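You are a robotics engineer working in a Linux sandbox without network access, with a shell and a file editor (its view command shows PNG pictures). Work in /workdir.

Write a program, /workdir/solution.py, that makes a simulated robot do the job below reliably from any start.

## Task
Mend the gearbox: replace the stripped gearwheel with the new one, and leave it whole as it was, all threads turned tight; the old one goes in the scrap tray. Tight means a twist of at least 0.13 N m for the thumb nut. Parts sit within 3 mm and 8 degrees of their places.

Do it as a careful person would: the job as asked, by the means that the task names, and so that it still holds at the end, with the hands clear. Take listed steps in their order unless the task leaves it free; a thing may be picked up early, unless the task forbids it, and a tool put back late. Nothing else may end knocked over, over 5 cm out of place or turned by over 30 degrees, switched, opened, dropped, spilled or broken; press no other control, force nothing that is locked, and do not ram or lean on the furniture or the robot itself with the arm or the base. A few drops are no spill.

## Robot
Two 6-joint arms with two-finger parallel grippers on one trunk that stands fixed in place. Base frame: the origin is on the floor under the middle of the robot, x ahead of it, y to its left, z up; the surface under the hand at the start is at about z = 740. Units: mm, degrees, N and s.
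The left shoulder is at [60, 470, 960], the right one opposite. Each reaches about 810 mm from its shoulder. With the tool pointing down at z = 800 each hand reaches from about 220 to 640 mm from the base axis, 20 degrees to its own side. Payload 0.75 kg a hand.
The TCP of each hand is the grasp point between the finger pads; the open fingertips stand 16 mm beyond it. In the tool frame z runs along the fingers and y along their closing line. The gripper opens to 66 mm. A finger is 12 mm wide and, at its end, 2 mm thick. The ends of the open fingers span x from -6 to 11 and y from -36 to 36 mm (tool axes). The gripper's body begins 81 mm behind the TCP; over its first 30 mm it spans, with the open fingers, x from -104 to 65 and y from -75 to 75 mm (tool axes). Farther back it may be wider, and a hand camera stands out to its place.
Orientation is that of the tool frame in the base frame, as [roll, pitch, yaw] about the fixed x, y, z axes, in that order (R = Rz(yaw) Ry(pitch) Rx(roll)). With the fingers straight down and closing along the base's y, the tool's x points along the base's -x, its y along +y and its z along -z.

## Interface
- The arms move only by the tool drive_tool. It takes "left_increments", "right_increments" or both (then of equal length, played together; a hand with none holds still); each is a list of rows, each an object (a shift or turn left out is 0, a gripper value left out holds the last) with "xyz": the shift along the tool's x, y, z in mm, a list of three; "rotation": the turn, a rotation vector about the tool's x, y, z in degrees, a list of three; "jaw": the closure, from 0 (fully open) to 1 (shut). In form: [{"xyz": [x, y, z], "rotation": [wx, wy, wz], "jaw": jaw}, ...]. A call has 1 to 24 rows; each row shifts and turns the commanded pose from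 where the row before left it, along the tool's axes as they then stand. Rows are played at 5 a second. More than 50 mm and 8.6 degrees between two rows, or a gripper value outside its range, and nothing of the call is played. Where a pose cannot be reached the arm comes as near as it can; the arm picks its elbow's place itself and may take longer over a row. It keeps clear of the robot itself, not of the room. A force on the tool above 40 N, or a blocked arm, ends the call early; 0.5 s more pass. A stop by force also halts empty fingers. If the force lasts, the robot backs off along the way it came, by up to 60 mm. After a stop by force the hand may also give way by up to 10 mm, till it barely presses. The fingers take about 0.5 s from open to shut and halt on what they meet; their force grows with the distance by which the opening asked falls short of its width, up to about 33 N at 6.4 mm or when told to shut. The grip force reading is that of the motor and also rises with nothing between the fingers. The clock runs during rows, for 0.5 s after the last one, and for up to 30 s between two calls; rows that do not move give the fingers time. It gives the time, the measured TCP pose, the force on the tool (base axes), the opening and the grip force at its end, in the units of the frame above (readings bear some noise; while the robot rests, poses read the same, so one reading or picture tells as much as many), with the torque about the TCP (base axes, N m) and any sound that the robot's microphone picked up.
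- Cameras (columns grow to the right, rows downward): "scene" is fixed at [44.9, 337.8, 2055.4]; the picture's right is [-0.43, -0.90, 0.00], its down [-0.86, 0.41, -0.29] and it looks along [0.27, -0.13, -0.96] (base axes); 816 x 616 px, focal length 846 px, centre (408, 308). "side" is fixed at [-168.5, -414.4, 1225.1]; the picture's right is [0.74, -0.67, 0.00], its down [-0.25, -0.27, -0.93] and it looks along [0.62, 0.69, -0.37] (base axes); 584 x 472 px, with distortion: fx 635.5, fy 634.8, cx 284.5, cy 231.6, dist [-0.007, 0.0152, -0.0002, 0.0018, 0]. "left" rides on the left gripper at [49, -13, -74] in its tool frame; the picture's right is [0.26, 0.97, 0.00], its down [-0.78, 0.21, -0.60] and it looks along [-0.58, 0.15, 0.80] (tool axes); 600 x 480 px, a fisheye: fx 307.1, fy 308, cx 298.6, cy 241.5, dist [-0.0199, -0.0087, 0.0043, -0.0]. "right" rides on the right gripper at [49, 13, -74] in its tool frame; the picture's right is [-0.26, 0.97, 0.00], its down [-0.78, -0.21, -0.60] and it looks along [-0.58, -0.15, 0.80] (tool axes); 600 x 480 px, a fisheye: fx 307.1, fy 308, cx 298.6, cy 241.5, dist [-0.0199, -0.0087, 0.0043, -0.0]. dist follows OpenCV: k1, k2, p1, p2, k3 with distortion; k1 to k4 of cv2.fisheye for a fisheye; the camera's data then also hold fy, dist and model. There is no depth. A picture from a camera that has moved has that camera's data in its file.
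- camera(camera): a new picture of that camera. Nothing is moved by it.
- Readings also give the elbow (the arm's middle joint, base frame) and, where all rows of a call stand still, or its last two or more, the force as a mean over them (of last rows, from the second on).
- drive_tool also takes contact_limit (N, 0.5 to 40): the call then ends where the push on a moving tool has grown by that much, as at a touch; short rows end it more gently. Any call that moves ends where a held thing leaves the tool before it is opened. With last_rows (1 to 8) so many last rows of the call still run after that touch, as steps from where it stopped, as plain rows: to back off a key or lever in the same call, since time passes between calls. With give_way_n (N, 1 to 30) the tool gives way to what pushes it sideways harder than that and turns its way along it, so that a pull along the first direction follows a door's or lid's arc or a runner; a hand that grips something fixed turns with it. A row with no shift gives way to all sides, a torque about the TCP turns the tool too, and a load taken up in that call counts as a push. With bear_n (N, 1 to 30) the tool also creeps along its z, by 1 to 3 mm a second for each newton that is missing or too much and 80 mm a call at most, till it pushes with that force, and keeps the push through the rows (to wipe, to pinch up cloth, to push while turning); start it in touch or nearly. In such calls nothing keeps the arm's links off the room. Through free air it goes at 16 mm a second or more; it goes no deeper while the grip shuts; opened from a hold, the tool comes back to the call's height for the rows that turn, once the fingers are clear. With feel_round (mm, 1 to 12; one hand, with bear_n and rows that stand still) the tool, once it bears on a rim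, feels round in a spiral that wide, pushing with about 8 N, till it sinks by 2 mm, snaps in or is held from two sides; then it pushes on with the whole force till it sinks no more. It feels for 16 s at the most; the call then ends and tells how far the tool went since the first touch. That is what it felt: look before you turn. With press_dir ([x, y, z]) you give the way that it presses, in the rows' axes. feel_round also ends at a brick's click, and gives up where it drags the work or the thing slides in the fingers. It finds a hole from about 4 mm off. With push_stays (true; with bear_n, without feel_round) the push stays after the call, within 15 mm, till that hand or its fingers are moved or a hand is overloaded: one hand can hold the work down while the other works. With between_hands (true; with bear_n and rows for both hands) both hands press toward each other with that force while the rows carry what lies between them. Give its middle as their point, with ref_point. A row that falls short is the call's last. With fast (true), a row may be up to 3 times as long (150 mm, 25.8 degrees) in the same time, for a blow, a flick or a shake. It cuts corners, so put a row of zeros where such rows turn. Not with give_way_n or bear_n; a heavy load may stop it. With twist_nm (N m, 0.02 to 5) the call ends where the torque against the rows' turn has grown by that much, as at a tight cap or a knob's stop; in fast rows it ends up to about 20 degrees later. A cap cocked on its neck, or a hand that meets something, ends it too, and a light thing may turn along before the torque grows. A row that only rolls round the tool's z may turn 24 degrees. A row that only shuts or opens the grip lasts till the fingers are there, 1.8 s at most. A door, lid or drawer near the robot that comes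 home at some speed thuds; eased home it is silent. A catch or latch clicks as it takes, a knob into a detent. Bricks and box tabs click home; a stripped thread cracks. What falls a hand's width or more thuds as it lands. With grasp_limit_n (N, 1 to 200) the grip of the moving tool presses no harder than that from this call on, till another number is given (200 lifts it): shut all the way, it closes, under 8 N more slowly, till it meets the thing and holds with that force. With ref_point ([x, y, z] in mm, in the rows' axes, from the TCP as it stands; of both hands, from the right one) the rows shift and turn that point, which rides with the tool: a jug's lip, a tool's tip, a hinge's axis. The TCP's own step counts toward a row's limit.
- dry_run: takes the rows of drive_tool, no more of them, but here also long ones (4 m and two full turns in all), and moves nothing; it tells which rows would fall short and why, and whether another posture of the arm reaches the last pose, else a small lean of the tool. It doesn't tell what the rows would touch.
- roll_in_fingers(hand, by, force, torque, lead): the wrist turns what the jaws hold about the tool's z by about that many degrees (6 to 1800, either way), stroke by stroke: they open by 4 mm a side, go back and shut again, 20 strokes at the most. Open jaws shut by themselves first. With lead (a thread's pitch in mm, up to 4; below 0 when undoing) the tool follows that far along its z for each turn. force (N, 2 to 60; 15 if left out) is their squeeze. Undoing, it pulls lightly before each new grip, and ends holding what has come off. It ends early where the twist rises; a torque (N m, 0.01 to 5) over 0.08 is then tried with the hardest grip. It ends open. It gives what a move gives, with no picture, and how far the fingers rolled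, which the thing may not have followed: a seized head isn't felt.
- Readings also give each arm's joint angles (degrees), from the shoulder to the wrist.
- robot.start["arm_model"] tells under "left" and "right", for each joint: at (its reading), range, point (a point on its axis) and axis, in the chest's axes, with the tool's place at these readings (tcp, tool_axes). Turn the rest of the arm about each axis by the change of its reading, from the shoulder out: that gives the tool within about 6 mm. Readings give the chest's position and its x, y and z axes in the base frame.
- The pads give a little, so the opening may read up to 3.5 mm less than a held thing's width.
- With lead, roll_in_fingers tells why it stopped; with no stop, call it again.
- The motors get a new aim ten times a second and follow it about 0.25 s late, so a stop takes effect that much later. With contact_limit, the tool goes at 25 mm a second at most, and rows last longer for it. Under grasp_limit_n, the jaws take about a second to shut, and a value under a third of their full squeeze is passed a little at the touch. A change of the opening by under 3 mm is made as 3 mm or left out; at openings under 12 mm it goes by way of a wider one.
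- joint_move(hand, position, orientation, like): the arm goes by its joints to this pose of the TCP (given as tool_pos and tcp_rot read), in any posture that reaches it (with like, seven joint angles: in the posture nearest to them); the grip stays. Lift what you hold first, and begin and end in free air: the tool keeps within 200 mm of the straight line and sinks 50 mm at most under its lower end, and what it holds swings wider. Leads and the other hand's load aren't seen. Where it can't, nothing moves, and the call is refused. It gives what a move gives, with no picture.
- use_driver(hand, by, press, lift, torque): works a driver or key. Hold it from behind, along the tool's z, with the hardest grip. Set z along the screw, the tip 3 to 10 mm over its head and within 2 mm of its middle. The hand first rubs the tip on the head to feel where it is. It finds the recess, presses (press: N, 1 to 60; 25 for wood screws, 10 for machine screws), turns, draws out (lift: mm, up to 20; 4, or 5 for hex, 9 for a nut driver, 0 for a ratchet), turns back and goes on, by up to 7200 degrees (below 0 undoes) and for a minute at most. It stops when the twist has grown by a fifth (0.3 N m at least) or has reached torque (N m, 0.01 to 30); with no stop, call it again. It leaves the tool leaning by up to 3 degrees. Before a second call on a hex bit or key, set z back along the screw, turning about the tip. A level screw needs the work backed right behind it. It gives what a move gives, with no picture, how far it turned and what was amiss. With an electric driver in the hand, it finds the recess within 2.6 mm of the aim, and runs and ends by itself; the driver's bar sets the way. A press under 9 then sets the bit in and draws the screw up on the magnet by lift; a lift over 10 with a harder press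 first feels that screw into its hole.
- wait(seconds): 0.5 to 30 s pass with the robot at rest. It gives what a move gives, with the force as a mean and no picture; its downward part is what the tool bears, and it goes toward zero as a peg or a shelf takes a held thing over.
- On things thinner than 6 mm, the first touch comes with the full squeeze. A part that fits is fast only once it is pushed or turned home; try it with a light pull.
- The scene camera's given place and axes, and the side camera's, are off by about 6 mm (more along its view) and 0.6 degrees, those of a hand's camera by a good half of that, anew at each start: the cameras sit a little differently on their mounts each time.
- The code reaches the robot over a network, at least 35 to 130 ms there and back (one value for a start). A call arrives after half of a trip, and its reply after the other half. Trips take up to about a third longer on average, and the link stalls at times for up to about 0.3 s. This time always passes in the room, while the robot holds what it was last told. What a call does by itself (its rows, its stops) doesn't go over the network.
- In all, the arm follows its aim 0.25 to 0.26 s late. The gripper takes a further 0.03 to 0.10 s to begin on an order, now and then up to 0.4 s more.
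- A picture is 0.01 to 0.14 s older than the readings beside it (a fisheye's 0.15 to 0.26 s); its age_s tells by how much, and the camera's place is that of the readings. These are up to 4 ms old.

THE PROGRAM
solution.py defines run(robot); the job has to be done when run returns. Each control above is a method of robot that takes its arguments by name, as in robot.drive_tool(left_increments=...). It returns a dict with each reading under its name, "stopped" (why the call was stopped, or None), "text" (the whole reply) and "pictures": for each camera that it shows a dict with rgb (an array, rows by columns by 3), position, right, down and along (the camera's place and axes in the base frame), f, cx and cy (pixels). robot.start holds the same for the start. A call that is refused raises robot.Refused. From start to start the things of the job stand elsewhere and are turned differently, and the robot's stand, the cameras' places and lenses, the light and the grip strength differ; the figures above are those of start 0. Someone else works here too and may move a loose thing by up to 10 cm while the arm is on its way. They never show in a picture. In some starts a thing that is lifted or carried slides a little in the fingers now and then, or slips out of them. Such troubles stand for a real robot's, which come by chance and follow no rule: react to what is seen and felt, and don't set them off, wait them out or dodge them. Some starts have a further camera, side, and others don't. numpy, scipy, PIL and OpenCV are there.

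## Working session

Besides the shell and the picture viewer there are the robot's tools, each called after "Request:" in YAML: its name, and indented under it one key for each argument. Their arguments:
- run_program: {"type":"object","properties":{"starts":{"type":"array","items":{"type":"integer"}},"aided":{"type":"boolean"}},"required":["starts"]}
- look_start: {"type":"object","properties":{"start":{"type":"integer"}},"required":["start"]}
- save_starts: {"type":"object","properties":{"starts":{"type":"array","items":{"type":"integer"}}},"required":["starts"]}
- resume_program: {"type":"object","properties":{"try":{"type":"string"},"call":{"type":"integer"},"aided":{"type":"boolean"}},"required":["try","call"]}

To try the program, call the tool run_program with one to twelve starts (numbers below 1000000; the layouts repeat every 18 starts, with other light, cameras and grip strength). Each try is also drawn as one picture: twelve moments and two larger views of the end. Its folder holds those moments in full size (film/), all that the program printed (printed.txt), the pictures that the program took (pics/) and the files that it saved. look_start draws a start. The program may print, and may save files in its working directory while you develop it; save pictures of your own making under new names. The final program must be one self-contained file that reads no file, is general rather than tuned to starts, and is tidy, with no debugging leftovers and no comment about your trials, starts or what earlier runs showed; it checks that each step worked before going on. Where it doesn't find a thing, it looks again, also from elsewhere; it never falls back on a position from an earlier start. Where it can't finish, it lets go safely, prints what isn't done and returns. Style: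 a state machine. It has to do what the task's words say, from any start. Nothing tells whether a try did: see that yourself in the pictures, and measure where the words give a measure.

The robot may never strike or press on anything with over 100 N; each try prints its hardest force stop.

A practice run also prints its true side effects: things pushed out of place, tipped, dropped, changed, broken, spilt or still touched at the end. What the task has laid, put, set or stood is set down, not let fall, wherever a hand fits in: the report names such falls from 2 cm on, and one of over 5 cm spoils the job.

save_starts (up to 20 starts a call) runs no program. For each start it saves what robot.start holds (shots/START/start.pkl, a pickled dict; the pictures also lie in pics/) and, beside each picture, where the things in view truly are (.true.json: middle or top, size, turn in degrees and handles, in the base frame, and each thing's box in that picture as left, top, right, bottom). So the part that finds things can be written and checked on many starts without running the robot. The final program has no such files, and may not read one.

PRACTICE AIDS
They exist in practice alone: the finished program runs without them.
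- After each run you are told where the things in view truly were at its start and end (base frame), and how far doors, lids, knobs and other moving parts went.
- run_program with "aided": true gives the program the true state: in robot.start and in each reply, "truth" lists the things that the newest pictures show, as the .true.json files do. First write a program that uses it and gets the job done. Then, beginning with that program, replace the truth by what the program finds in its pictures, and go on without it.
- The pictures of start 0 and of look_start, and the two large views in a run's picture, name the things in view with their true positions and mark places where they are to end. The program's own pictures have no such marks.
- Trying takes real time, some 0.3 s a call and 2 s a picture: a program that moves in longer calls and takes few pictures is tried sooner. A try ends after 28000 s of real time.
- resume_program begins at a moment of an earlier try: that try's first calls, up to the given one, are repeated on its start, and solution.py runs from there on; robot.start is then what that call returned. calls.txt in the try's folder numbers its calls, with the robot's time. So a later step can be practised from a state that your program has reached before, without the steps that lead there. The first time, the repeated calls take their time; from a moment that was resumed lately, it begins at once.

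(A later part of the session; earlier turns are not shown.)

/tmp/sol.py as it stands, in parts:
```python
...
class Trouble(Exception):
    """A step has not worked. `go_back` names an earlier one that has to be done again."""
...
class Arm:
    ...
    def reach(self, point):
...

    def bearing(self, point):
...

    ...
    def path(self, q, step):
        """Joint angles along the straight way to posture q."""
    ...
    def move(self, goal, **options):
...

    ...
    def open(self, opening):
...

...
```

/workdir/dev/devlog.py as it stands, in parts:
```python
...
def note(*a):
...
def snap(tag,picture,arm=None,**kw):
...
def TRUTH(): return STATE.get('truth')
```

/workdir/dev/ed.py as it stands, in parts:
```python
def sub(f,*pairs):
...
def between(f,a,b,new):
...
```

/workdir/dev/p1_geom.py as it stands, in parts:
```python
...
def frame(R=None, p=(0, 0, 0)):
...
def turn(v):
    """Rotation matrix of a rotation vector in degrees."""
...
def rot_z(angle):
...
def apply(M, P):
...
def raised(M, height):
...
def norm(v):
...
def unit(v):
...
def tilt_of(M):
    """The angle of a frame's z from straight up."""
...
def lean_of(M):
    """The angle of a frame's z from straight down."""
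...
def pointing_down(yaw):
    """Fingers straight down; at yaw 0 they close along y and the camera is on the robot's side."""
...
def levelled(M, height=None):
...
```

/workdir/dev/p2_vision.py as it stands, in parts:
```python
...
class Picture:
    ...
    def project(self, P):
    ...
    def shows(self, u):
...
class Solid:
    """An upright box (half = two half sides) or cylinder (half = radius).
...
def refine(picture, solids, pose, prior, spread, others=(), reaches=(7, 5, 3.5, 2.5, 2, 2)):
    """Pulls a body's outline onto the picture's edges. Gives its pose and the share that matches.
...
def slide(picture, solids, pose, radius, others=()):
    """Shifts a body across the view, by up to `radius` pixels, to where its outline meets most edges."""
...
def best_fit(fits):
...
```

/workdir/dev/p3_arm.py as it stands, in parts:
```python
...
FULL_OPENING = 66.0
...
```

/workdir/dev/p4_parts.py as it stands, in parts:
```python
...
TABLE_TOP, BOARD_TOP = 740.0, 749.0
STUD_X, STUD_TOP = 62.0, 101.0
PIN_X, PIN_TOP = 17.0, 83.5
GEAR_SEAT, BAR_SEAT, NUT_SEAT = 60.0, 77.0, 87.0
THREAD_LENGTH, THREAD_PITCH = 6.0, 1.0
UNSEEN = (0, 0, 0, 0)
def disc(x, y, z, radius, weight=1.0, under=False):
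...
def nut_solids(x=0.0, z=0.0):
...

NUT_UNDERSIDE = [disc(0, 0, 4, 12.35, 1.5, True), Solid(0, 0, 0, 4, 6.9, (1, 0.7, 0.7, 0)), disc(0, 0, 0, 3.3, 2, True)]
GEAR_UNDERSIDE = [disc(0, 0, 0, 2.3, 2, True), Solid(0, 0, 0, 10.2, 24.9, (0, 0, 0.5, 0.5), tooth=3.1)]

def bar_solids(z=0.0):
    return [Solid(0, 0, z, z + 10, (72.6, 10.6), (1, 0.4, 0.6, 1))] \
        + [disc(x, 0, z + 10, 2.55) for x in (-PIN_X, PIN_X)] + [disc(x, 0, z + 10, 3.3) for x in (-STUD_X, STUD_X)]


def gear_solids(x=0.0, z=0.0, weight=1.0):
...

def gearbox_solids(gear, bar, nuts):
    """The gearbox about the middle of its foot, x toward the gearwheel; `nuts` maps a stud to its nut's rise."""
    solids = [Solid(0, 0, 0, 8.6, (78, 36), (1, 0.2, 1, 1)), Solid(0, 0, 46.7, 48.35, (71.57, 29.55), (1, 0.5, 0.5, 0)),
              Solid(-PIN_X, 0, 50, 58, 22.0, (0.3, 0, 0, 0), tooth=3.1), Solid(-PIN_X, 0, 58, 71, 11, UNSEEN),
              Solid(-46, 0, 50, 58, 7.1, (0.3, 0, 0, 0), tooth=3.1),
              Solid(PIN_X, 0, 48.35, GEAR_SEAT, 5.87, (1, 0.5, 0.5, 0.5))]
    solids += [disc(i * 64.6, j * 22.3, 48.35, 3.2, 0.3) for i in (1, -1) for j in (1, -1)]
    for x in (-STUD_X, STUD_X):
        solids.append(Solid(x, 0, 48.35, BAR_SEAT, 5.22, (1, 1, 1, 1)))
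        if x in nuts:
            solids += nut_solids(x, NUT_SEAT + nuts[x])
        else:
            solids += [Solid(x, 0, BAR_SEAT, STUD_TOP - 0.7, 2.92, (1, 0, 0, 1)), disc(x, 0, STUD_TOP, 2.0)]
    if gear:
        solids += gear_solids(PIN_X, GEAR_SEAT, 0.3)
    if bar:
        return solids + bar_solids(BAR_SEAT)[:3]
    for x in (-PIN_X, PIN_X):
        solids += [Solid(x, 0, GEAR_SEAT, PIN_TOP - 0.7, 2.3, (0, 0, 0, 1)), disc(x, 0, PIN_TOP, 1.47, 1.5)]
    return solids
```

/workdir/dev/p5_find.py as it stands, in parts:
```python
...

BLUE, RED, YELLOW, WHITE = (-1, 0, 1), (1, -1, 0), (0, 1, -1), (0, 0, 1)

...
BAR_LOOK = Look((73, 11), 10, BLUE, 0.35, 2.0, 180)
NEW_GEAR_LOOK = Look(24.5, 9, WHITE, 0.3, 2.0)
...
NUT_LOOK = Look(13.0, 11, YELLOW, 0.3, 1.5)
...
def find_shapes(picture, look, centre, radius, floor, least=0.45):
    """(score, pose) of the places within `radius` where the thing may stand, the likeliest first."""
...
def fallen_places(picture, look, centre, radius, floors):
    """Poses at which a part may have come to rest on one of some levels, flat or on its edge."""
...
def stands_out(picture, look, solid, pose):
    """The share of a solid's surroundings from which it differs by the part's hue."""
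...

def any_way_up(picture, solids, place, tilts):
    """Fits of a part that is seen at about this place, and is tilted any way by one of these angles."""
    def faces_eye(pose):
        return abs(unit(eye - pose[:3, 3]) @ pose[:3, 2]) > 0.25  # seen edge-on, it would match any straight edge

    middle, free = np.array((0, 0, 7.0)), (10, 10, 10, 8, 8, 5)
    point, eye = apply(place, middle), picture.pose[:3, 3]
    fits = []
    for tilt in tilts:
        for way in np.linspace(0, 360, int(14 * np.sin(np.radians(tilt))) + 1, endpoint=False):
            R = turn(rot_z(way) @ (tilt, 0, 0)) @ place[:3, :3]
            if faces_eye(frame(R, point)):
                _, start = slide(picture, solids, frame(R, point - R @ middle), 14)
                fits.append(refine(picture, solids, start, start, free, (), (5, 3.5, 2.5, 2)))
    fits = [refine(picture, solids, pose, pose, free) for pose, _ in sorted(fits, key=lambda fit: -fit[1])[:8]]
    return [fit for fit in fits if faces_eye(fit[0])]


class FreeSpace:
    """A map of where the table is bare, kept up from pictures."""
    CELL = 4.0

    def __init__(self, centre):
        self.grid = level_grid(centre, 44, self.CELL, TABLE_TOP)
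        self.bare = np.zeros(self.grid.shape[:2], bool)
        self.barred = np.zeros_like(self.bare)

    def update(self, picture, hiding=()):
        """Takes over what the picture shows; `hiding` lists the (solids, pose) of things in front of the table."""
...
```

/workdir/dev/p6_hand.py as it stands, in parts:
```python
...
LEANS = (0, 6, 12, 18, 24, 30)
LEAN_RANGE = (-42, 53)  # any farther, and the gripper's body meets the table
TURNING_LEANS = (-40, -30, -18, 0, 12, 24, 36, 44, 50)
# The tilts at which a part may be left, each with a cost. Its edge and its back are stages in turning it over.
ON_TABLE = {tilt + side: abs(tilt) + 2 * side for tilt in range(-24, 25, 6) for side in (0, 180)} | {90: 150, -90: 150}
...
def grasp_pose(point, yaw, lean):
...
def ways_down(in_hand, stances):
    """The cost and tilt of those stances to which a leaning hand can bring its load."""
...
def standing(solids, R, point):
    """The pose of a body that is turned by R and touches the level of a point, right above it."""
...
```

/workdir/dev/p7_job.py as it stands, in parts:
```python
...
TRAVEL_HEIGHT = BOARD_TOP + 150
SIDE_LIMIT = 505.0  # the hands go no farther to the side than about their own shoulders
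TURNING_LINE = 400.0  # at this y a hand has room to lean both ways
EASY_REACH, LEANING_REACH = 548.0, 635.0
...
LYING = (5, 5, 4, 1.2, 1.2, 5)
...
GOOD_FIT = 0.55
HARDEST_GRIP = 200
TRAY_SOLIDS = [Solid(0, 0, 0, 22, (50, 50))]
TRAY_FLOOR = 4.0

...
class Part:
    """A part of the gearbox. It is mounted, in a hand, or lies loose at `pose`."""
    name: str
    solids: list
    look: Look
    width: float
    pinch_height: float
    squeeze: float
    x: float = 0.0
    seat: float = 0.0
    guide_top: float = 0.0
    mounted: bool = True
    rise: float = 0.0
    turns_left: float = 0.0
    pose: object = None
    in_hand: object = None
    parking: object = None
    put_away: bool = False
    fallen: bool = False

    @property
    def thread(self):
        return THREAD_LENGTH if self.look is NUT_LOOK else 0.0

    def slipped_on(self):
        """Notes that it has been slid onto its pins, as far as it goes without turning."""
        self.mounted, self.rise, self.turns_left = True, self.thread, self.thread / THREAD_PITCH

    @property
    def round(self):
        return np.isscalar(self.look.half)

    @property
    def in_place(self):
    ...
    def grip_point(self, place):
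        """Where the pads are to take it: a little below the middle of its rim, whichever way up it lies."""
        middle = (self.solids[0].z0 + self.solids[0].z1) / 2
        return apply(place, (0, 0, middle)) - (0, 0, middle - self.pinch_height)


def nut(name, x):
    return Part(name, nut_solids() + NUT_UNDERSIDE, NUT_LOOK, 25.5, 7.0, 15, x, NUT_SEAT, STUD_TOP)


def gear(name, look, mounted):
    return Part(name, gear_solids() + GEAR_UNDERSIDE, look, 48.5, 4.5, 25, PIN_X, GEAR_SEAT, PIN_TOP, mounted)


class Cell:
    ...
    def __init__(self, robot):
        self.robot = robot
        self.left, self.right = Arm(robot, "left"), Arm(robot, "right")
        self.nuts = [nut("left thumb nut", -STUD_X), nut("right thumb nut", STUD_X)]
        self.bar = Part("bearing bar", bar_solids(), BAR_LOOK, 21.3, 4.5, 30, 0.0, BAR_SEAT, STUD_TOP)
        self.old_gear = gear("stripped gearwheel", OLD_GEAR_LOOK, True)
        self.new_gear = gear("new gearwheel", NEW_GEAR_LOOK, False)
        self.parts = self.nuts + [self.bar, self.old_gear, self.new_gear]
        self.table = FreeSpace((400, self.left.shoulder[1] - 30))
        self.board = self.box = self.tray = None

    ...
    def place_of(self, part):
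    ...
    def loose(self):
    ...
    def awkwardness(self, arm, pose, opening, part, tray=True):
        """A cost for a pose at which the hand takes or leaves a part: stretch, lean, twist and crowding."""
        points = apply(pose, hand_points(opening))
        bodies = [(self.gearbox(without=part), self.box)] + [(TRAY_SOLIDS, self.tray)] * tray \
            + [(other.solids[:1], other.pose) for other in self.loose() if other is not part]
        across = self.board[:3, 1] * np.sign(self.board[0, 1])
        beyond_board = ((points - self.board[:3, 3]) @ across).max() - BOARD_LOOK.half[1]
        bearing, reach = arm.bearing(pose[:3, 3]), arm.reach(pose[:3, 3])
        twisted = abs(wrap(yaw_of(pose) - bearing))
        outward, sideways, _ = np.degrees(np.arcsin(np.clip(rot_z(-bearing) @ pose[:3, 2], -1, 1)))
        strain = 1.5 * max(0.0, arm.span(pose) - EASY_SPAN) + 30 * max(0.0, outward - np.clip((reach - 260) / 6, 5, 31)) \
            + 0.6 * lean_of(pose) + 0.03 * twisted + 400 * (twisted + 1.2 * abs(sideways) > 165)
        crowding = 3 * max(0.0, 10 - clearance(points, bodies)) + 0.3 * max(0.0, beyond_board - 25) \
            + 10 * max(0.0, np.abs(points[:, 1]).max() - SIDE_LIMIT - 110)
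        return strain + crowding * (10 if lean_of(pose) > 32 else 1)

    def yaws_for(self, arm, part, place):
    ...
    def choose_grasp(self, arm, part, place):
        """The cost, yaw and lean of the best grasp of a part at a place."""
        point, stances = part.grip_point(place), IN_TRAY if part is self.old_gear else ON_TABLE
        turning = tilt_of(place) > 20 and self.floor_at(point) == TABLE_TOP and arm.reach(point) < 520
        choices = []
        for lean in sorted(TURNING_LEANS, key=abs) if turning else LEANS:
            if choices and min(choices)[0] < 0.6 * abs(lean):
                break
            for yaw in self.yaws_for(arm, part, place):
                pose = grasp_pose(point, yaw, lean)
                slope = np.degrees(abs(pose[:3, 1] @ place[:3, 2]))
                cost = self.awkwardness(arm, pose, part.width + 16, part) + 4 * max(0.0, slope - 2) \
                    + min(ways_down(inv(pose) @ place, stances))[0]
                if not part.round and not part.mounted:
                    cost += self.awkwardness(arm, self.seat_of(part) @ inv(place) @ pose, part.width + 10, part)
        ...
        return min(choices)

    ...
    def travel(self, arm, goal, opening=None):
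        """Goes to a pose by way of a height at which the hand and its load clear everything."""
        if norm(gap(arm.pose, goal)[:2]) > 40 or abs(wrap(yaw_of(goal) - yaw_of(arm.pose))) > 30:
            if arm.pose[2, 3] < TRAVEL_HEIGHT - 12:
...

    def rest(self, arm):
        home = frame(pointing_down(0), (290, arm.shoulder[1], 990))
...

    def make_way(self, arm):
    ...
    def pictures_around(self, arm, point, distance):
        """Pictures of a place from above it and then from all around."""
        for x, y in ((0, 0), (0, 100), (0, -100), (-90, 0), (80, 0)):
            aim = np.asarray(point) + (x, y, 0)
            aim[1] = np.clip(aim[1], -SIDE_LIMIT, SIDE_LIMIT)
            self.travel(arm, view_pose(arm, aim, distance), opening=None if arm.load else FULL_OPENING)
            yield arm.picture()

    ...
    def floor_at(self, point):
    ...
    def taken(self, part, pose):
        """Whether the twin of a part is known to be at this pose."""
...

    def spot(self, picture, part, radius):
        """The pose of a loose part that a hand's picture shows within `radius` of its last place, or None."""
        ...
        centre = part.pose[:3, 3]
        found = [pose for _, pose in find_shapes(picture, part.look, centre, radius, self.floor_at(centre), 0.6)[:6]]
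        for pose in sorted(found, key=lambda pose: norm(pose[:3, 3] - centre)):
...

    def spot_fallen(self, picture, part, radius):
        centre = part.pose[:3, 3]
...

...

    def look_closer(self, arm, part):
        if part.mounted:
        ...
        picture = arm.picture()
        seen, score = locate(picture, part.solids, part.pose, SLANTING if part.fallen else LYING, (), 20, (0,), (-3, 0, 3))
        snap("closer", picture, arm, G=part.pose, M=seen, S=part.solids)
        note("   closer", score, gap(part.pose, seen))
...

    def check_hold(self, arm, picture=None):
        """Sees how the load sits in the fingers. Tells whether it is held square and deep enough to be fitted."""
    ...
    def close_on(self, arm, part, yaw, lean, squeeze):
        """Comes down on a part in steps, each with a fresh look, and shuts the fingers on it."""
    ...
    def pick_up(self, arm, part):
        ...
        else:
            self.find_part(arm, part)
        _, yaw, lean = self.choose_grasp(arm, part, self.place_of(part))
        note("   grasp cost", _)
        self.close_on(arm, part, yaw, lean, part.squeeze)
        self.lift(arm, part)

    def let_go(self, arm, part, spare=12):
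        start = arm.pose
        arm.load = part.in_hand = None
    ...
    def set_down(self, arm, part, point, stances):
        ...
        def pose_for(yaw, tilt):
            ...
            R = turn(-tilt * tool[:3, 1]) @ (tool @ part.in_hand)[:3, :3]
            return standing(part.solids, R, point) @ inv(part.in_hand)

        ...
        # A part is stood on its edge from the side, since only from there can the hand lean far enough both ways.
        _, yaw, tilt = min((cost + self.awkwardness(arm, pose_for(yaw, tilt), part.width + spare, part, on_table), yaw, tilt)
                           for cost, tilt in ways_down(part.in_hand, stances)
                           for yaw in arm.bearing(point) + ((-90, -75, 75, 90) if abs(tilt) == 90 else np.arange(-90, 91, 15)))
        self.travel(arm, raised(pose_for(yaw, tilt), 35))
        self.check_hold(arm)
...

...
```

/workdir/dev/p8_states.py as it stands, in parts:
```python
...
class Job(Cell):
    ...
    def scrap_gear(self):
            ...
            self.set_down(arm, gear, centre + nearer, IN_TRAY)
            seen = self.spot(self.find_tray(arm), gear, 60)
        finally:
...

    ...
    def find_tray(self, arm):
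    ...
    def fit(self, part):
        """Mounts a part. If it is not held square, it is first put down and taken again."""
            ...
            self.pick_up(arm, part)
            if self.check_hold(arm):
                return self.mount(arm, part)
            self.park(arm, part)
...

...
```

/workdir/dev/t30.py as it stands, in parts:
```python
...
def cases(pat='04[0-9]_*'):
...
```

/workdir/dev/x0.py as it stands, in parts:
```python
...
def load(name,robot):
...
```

```bash
cd /workdir/dev; grep -h "grasp cost" ../runs/037*/log.txt | awk '{print $3}' | sort -n | awk '{a[NR]=$1} END{print a[1],a[int(NR/2)],a[int(NR*.9)],a[NR-2],a[NR-1],a[NR]}'; python - <<'E'
from ed import *
between('p4_parts.py','NUT_UNDERSIDE =','def bar_solids','')
sub('p4_parts.py','''def gearbox_solids(''','''# What shows of a part only once it has fallen over.
NUT_COLLAR = Solid(0, 0, 0, 4, 6.9, (1, 0.7, 0.7, 0))
NUT_UNDERSIDE = [NUT_COLLAR, disc(0, 0, 4, 12.35, 1.5, True), disc(0, 0, 0, 3.3, 2, True)]
GEAR_UNDERSIDE = [Solid(0, 0, 0, 10.2, 24.9, (0, 0, 0.5, 0.5), tooth=3.1), disc(0, 0, 0, 2.3, 2, True)]


def gearbox_solids(''')
between('p5_find.py','def any_way_up','class FreeSpace','''def any_way_up(picture, solids, boss, place):
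    """Likely (pose, merit) pairs of a part that is seen at about this place, whichever way it is tilted.

    The two sides of a round part differ only by the `boss` on one of them, so that counts extra.
    """
    def facing(pose):
        return unit(eye - pose[:3, 3]) @ pose[:3, 2]

    middle, free = np.array((0, 0, 7.0)), (10, 10, 10, 8, 8, 5)
    point, eye = apply(place, middle), picture.pose[:3, 3]
    rough, fits = [], []
    for tilt in (0, 20, 40, 65, 90, 115, 140, 160, 180) if boss else (0, 15, 30):
        for way in np.linspace(0, 360, int(14 * np.sin(np.radians(tilt))) + 1, endpoint=False):
            R = turn(rot_z(way) @ (tilt, 0, 0)) @ place[:3, :3]
            _, start = slide(picture, solids, frame(R, point - R @ middle), 14)
            rough.append(refine(picture, solids, start, start, free, (), (5, 3.5, 2.5, 2)))
    rough.sort(key=lambda fit: -fit[1])
    for side in (1, -1):
        for start in [pose for pose, _ in rough if side * facing(pose) > EDGE_ON][:4]:
            pose, merit = refine(picture, solids, start, start, free)
            if boss and side * (boss.z0 - middle[2]) > 0:
                merit += 0.7 * (refine(picture, [boss], pose, pose, [0.1] * 6, (), (2,))[1] - 0.25)
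            if side * facing(pose) > EDGE_ON:
                fits.append((pose, merit + 0.04 * (min(tilt_of(pose), lean_of(pose)) < 8)))
    return fits


''')
sub('p5_find.py','''BLUE, RED,''','''EDGE_ON = 0.25  # a disc that is foreshortened to less than this would match any straight edge
BLUE, RED,''')
between('p6_hand.py','LEAN_RANGE =','# The tilts at','''STEEP_LEANS = (-18, -30, 36, -40, 44, 50)
LEAN_RANGE = (-42, 53)  # any farther, and the gripper's body meets the table
''')
between('p7_job.py','''    name: str
''','''    width: float''','''    name: str
    shape: list
    underside: list
    boss: object
    look: Look
''')
sub('p7_job.py','''    @property
    def thread(self):''','''    @property
    def solids(self):
        return self.shape + self.underside if self.fallen else self.shape

    @property
    def thread(self):''','(self.solids[0].z0 + self.solids[0].z1) / 2','(self.shape[0].z0 + self.shape[0].z1) / 2',
'Part(name, nut_solids() + NUT_UNDERSIDE, NUT_LOOK','Part(name, nut_solids(), NUT_UNDERSIDE, NUT_COLLAR, NUT_LOOK',
'''    return Part(name, gear_solids() + GEAR_UNDERSIDE, look''','''    shape = gear_solids()
    return Part(name, shape, GEAR_UNDERSIDE, shape[1], look''','bar_solids(), BAR_LOOK','bar_solids(), [], None, BAR_LOOK',
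'standing(part.solids, R, point)','standing(part.shape + part.underside, R, point)',
'np.abs(points[:, 1]).max() - SIDE_LIMIT - 110)','np.abs(points[:, 1]).max() - max(SIDE_LIMIT + 110, abs(pose[1, 3]) + 12))',
'''        turning = tilt_of(place) > 20 and self.floor_at(point) == TABLE_TOP and arm.reach(point) < 520
''','''        in_the_open = self.floor_at(point) == TABLE_TOP and arm.reach(point) < 520
''','sorted(TURNING_LEANS, key=abs) if turning else LEANS:','LEANS + STEEP_LEANS * bool(in_the_open):',
'''        _, yaw, tilt = min((cost + self.awkwardness(arm, pose_for(yaw, tilt), part.width + spare, part, on_table), yaw, tilt)
                           for cost, tilt in ways_down(part.in_hand, stances)
                           for yaw in arm.bearing(point) + ((-90, -75, 75, 90) if abs(tilt) == 90 else np.arange(-90, 91, 15)))
''','''        choices = [(cost, arm.bearing(point) + twisted, tilt) for cost, tilt in ways_down(part.in_hand, stances)
                   for twisted in range(-90, 91, 15) if abs(tilt) != 90 or abs(twisted) > 70]
        _, yaw, tilt = min((cost + self.awkwardness(arm, pose_for(yaw, tilt), part.width + spare, part, on_table), yaw, tilt)
                           for cost, yaw, tilt in choices)
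''','''            aim = np.asarray(point) + (x, y, 0)
            aim[1] = np.clip(aim[1], -SIDE_LIMIT, SIDE_LIMIT)
''','''            aim = np.clip(np.asarray(point) + (x, y, 0), (0, -SIDE_LIMIT, 0), (FRONT_LIMIT, SIDE_LIMIT, np.inf))
''','''TURNING_LINE =''','''FRONT_LIMIT = 560.0
TURNING_LINE =''','SLANTING if part.fallen else LYING, (), 20,','SLANTING if part.fallen else LYING, (),\n                             45 if part.fallen else 20,')
between('p7_job.py','''        if norm(gap(arm.pose, goal)[:2]) > 40''','''    def rest(''','''        def overhead(pose):
            x, y, z = pose[:3, 3]
            return frame(pose[:3, :3], (x, np.clip(y, -SIDE_LIMIT, SIDE_LIMIT), max(z, TRAVEL_HEIGHT)))

        if norm(gap(arm.pose, goal)[:2]) > 40 or norm(gap(arm.pose, goal)[3:]) > 30:
            if norm(gap(arm.pose, overhead(arm.pose))) > 12:
                arm.move(overhead(arm.pose))
            if norm(gap(goal, overhead(goal))) > 12:
                arm.move(overhead(goal), opening=opening)
        arm.move(goal, opening=opening)

''')
between('p7_job.py','''    def spot(self''','''        found = [pose for _, pose in find_shapes(picture, part.look, centre''','''    def may_lie(self, part, pose):
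        """Whether a part could rest at this pose: within reach, on the gearbox or on the floor beside it."""
        middle = apply(pose, (0, 0, 7))
        on_gearbox = (np.abs(apply(inv(self.box), middle)[:2]) < (75, 33)).all()
        height = middle[2] - self.floor_at(middle) - PLATE_TOP * on_gearbox
        return -8 < height < part.radius + 12 + 45 * on_gearbox and not self.taken(part, pose) \\
            and min(self.left.reach(middle), self.right.reach(middle)) < LEANING_REACH + 50

    def spot(self, picture, part, centre, radius):
        """The pose of a loose part that a hand's picture shows within `radius` of a point, or None."""
        if part.fallen:
            return self.spot_fallen(picture, part, centre, radius)
''')
between('p7_job.py','''    def spot_fallen''','''    def look_closer''','''    def spot_fallen(self, picture, part, centre, radius):
        places, floors = [], self.floor_at(centre) + np.array((0, PLATE_TOP, BAR_SEAT))
        for pose in fallen_places(picture, part.look, centre, radius, floors):
            u = picture.project(pose[:3, 3])
            if self.may_lie(part, pose) and all(norm(u - picture.project(other[:3, 3])) > 15 for other in places):
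                places.append(pose)
        fits = [fit for pose in places[:4] for fit in any_way_up(picture, part.solids, part.boss, pose)
                if self.may_lie(part, fit[0]) and stands_out(picture, part.look, part.shape[0], fit[0]) > 0.7]
        note("   fallen", part.name, [(round(s, 2), M[:3, 3].round(), round(tilt_of(M))) for M, s in sorted(fits, key=lambda f: -f[1])[:3]])
        seen, merit = best_fit(fits + [(part.pose, 0.0)])
        snap("fallen", picture, None, G=frame(p=centre), M=seen, S=part.solids, name=part.name, T=TRUTH(), radius=radius, box=self.box, board=self.board)
        return seen if merit > GOOD_FIT + 0.05 else None

    def notice_neighbours(self, picture, part):
        for other in self.loose():
            if other is not part and other is not self.old_gear and norm(gap(part.pose, other.pose)[:2]) < 250:
                seen = self.spot(picture, other, other.pose[:3, 3], 120)
                other.pose = other.pose if seen is None else seen

    def find_part(self, arm, part):
        """Finds a loose part near its last place or, failing that, anywhere within reach and any way up."""
        self.make_way(arm)
        last = part.pose[:3, 3]
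        elsewhere = [np.array((400, share * arm.shoulder[1], TABLE_TOP)) for share in (1.1, 0.6, 0.1)]
        for centre in [last] + sorted(elsewhere, key=lambda point: norm(point - last)):
            for picture in self.pictures_around(arm, centre, 165):
                seen = self.spot(picture, part, centre, 220)
                if seen is not None:
                    part.pose = seen
                    return self.notice_neighbours(picture, part)
            part.fallen = True
        raise Trouble(f"the {part.name} cannot be found")

    def study(self, arm, part):
        """Sees from close by, and from a little to one side, how a fallen part lies."""
        point = part.grip_point(part.pose)
        views = [raised(grasp_pose(point + 20 * pointing_down(yaw)[:, 0], yaw, lean), 60)
                 for yaw in self.yaws_for(arm, part, part.pose) for lean in LEANS[::2]]
        self.travel(arm, min(views, key=lambda pose: self.awkwardness(arm, pose, FULL_OPENING, part)), FULL_OPENING)
        seen = self.spot(arm.picture(), part, point, 40)
        if seen is None:
            raise Trouble(f"the {part.name} is not where it seemed to be")
        part.pose, part.fallen = seen, tilt_of(seen) > 10
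        if tilt_of(seen) < 10 and part.round:
            part.pose = levelled(seen)

''')
between('p7_job.py','''            self.find_part(arm, part)
        _, yaw''','''        self.close_on(arm, part, yaw, lean, part.squeeze)''','''            self.find_part(arm, part)
            if part.fallen:
                self.study(arm, part)
        cost, yaw, lean = self.choose_grasp(arm, part, self.place_of(part))
        note("   grasp cost", cost)
        if cost > OUT_OF_REACH:
            raise Trouble(f"the hand cannot get at the {part.name}")
''')
sub('p7_job.py','HARDEST_GRIP = 200\n','HARDEST_GRIP = 200\nOUT_OF_REACH = 600  # the cost of a grasp that is not even tried\n')
sub('p4_parts.py','PIN_X, PIN_TOP = 17.0, 83.5\n','PIN_X, PIN_TOP = 17.0, 83.5\nPLATE_TOP = 48.35\n')
s=open('p4_parts.py').read().replace('46.7, 48.35,','46.7, PLATE_TOP,').replace('0, 48.35, ','0, PLATE_TOP, ').replace('22.3, 48.35,','22.3, PLATE_TOP,');open('p4_parts.py','w').write(s)
sub('p8_states.py','self.spot(self.find_tray(arm), gear, 60)','self.spot(self.find_tray(arm), gear, centre, 60)',
'            if self.check_hold(arm):\n                return self.mount','            if self.check_hold(arm) and not part.fallen:\n                return self.mount')
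E
grep -n "48.35\|PLATE_TOP" p4_parts.py; python build.py /tmp/b.py
cat > t34.py <<'E'
from t30 import *
import time,multiprocessing as mp,devlog,os
devlog.STATE.update(on=False,keep=False);cv2.setNumThreads(1)
def one(i):
    f,p,d,t=C[i];t0=time.time();run=os.path.dirname(os.path.dirname(f))
    job=pickle.load(open(sorted(glob.glob(run+'/ck_*_D*.pkl'))[0],'rb'))[0]
    if 'box' in d: job.box=d['box']
    part=job.new_gear if 'gear' in d['name'] else job.nuts[0]
    if not hasattr(part,'shape') or 1:
        new=gear('g',NEW_GEAR_LOOK,False) if 'gear' in d['name'] else nut('n',0);new.pose=d['G'];new.fallen=True;new.mounted=False
    job.parts=[job.nuts[1]];c=d['G'][:3,3]
    M=job.spot(p,new,c,d['radius']);u=p.project(np.array(t['centre']))
    vis=bool(p.shows(u[None])[0]) and norm((np.array(t['centre'])-c)[:2])<d['radius'] and t['centre'][2]!=843
    if M is None: v='MISS' if vis else 'none'
    else: v='FALSE' if norm(apply(M,(0,0,7))[:2]-t['centre'][:2])>32 else 'TILT' if abs(tilt_of(M)-t['tilt'])>12 else 'ok'
    return v,f.split('/')[-3],f.split('/')[-1][:3],d['name'][-3:],d['radius'],t['centre'],t['tilt'],M is not None and (apply(M,(0,0,7)).round().tolist(),round(tilt_of(M))),round(time.time()-t0,1)
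C=cases(*sys.argv[1:])
if __name__=='__main__':
    with mp.Pool(2) as P: R=P.map(one,range(len(C)),1)
    print(Counter(r[0] for r in R),max(r[-1] for r in R))
    for r in R:
        if r[0] not in('ok','none'): print(*r)
E
time OMP_NUM_THREADS=1 python t34.py
```

```text
0.00 6.74 12.00 25.66 33.35 37.78
7:PLATE_TOP = 48.35
40:    solids = [Solid(0, 0, 0, 8.6, (78, 36), (1, 0.2, 1, 1)), Solid(0, 0, 46.7, PLATE_TOP, (71.57, 29.55), (1, 0.5, 0.5, 0)),
43:              Solid(PIN_X, 0, PLATE_TOP, GEAR_SEAT, 5.87, (1, 0.5, 0.5, 0.5))]
44:    solids += [disc(i * 64.6, j * 22.3, PLATE_TOP, 3.2, 0.3) for i in (1, -1) for j in (1, -1)]
46:        solids.append(Solid(x, 0, PLATE_TOP, BAR_SEAT, 5.22, (1, 1, 1, 1)))
/tmp/b.py 1942 lines
Counter({'none': 67, 'ok': 61, 'FALSE': 8, 'TILT': 6}) 6.3
FALSE 040_start0 060 nut 220 [463.0, 241.0, 756.0] 0 ([316.0, 141.0, 831.0], 84) 5.4
TILT 040_start13 048 nut 220 [526.0, 621.0, 753.0] 90 ([526.0, 627.0, 748.0], 150) 1.4
TILT 040_start13 049 nut 220 [526.0, 621.0, 753.0] 90 ([534.0, 632.0, 732.0], 156) 3.4
FALSE 040_start2 019 eel 40 [457.0, 326.0, 748.0] 0 ([611.0, 104.0, 756.0], 115) 2.1
TILT 040_start4 069 nut 40 [391.0, 87.0, 843.0] 0 ([384.0, 69.0, 836.0], 84) 3.1
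FALSE 040_start5 035 eel 120 [379.0, 411.0, 748.0] 0 ([645.0, 149.0, 751.0], 120) 3.4
FALSE 040_start5 044 eel 120 [379.0, 411.0, 748.0] 0 ([681.0, 363.0, 760.0], 64) 4.2
FALSE 040_start7 059 nut 220 [495.0, 331.0, 747.0] 180 ([465.0, -26.0, 754.0], 113) 4.0
TILT 040_start7 063 nut 220 [384.0, 49.0, 843.0] 0 ([399.0, 35.0, 768.0], 90) 3.9
FALSE 040_start8 041 nut 220 [424.0, 606.0, 747.0] 180 ([414.0, 131.0, 812.0], 82) 3.8
FALSE 040_start8 046 nut 220 [376.0, 26.0, 843.0] 0 ([405.0, 80.0, 793.0], 106) 3.9
FALSE 040_start8 047 eel 120 [340.0, 361.0, 748.0] 0 ([560.0, 114.0, 758.0], 97) 4.4
TILT 040_start9 038 nut 220 [356.0, 299.0, 756.0] 180 ([357.0, 306.0, 743.0], 160) 4.0
TILT 040_start9 041 nut 220 [356.0, 299.0, 756.0] 180 ([353.0, 299.0, 755.0], 166) 3.8
real	3m21.046s
user	6m29.319s
sys	0m1.860s
```

```bash
cd /workdir; ls; ls dev; wc -l dev/p*.py
```

```text
dev
pics
runs
shots
solution.py
start0
P.pkl
__pycache__
build.py
cal.py
cal2.py
ck_bar.pkl
ck_gear.pkl
ck_gearon.pkl
ck_n0.pkl
ck_n1.pkl
ck_new.pkl
ck_nuton.pkl
ck_pin.pkl
ck_u6.pkl
ck_u9.pkl
dev.py
devlog.py
ed.py
fing.pkl
good_033.py
k0.py
mont.py
old
p1_geom.py
p2_vision.py
p3_arm.py
p4_parts.py
p5_find.py
p6_hand.py
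p7_job.py
p8_states.py
pick.py
stub.py
summ.py
t1.py
t10.py
t11.py
t12.py
t13.py
t14.py
t15.py
t16.py
t17.py
t18.py
t19.py
t2.py
t20.py
t21.py
t22.py
t23.py
t24.py
t25.py
t26.py
t27.py
t28.py
t29.py
t3.py
t30.py
t31.py
t32.py
t33.py
t34.py
t4.py
t5.py
t6.py
t7.py
t8.py
t9.py
v0.py
v1.py
view.py
x0.py
   95 dev/p1_geom.py
  333 dev/p2_vision.py
  281 dev/p3_arm.py
   57 dev/p4_parts.py
  153 dev/p5_find.py
   67 dev/p6_hand.py
  620 dev/p7_job.py
  369 dev/p8_states.py
   10 dev/pick.py
 1985 total
```

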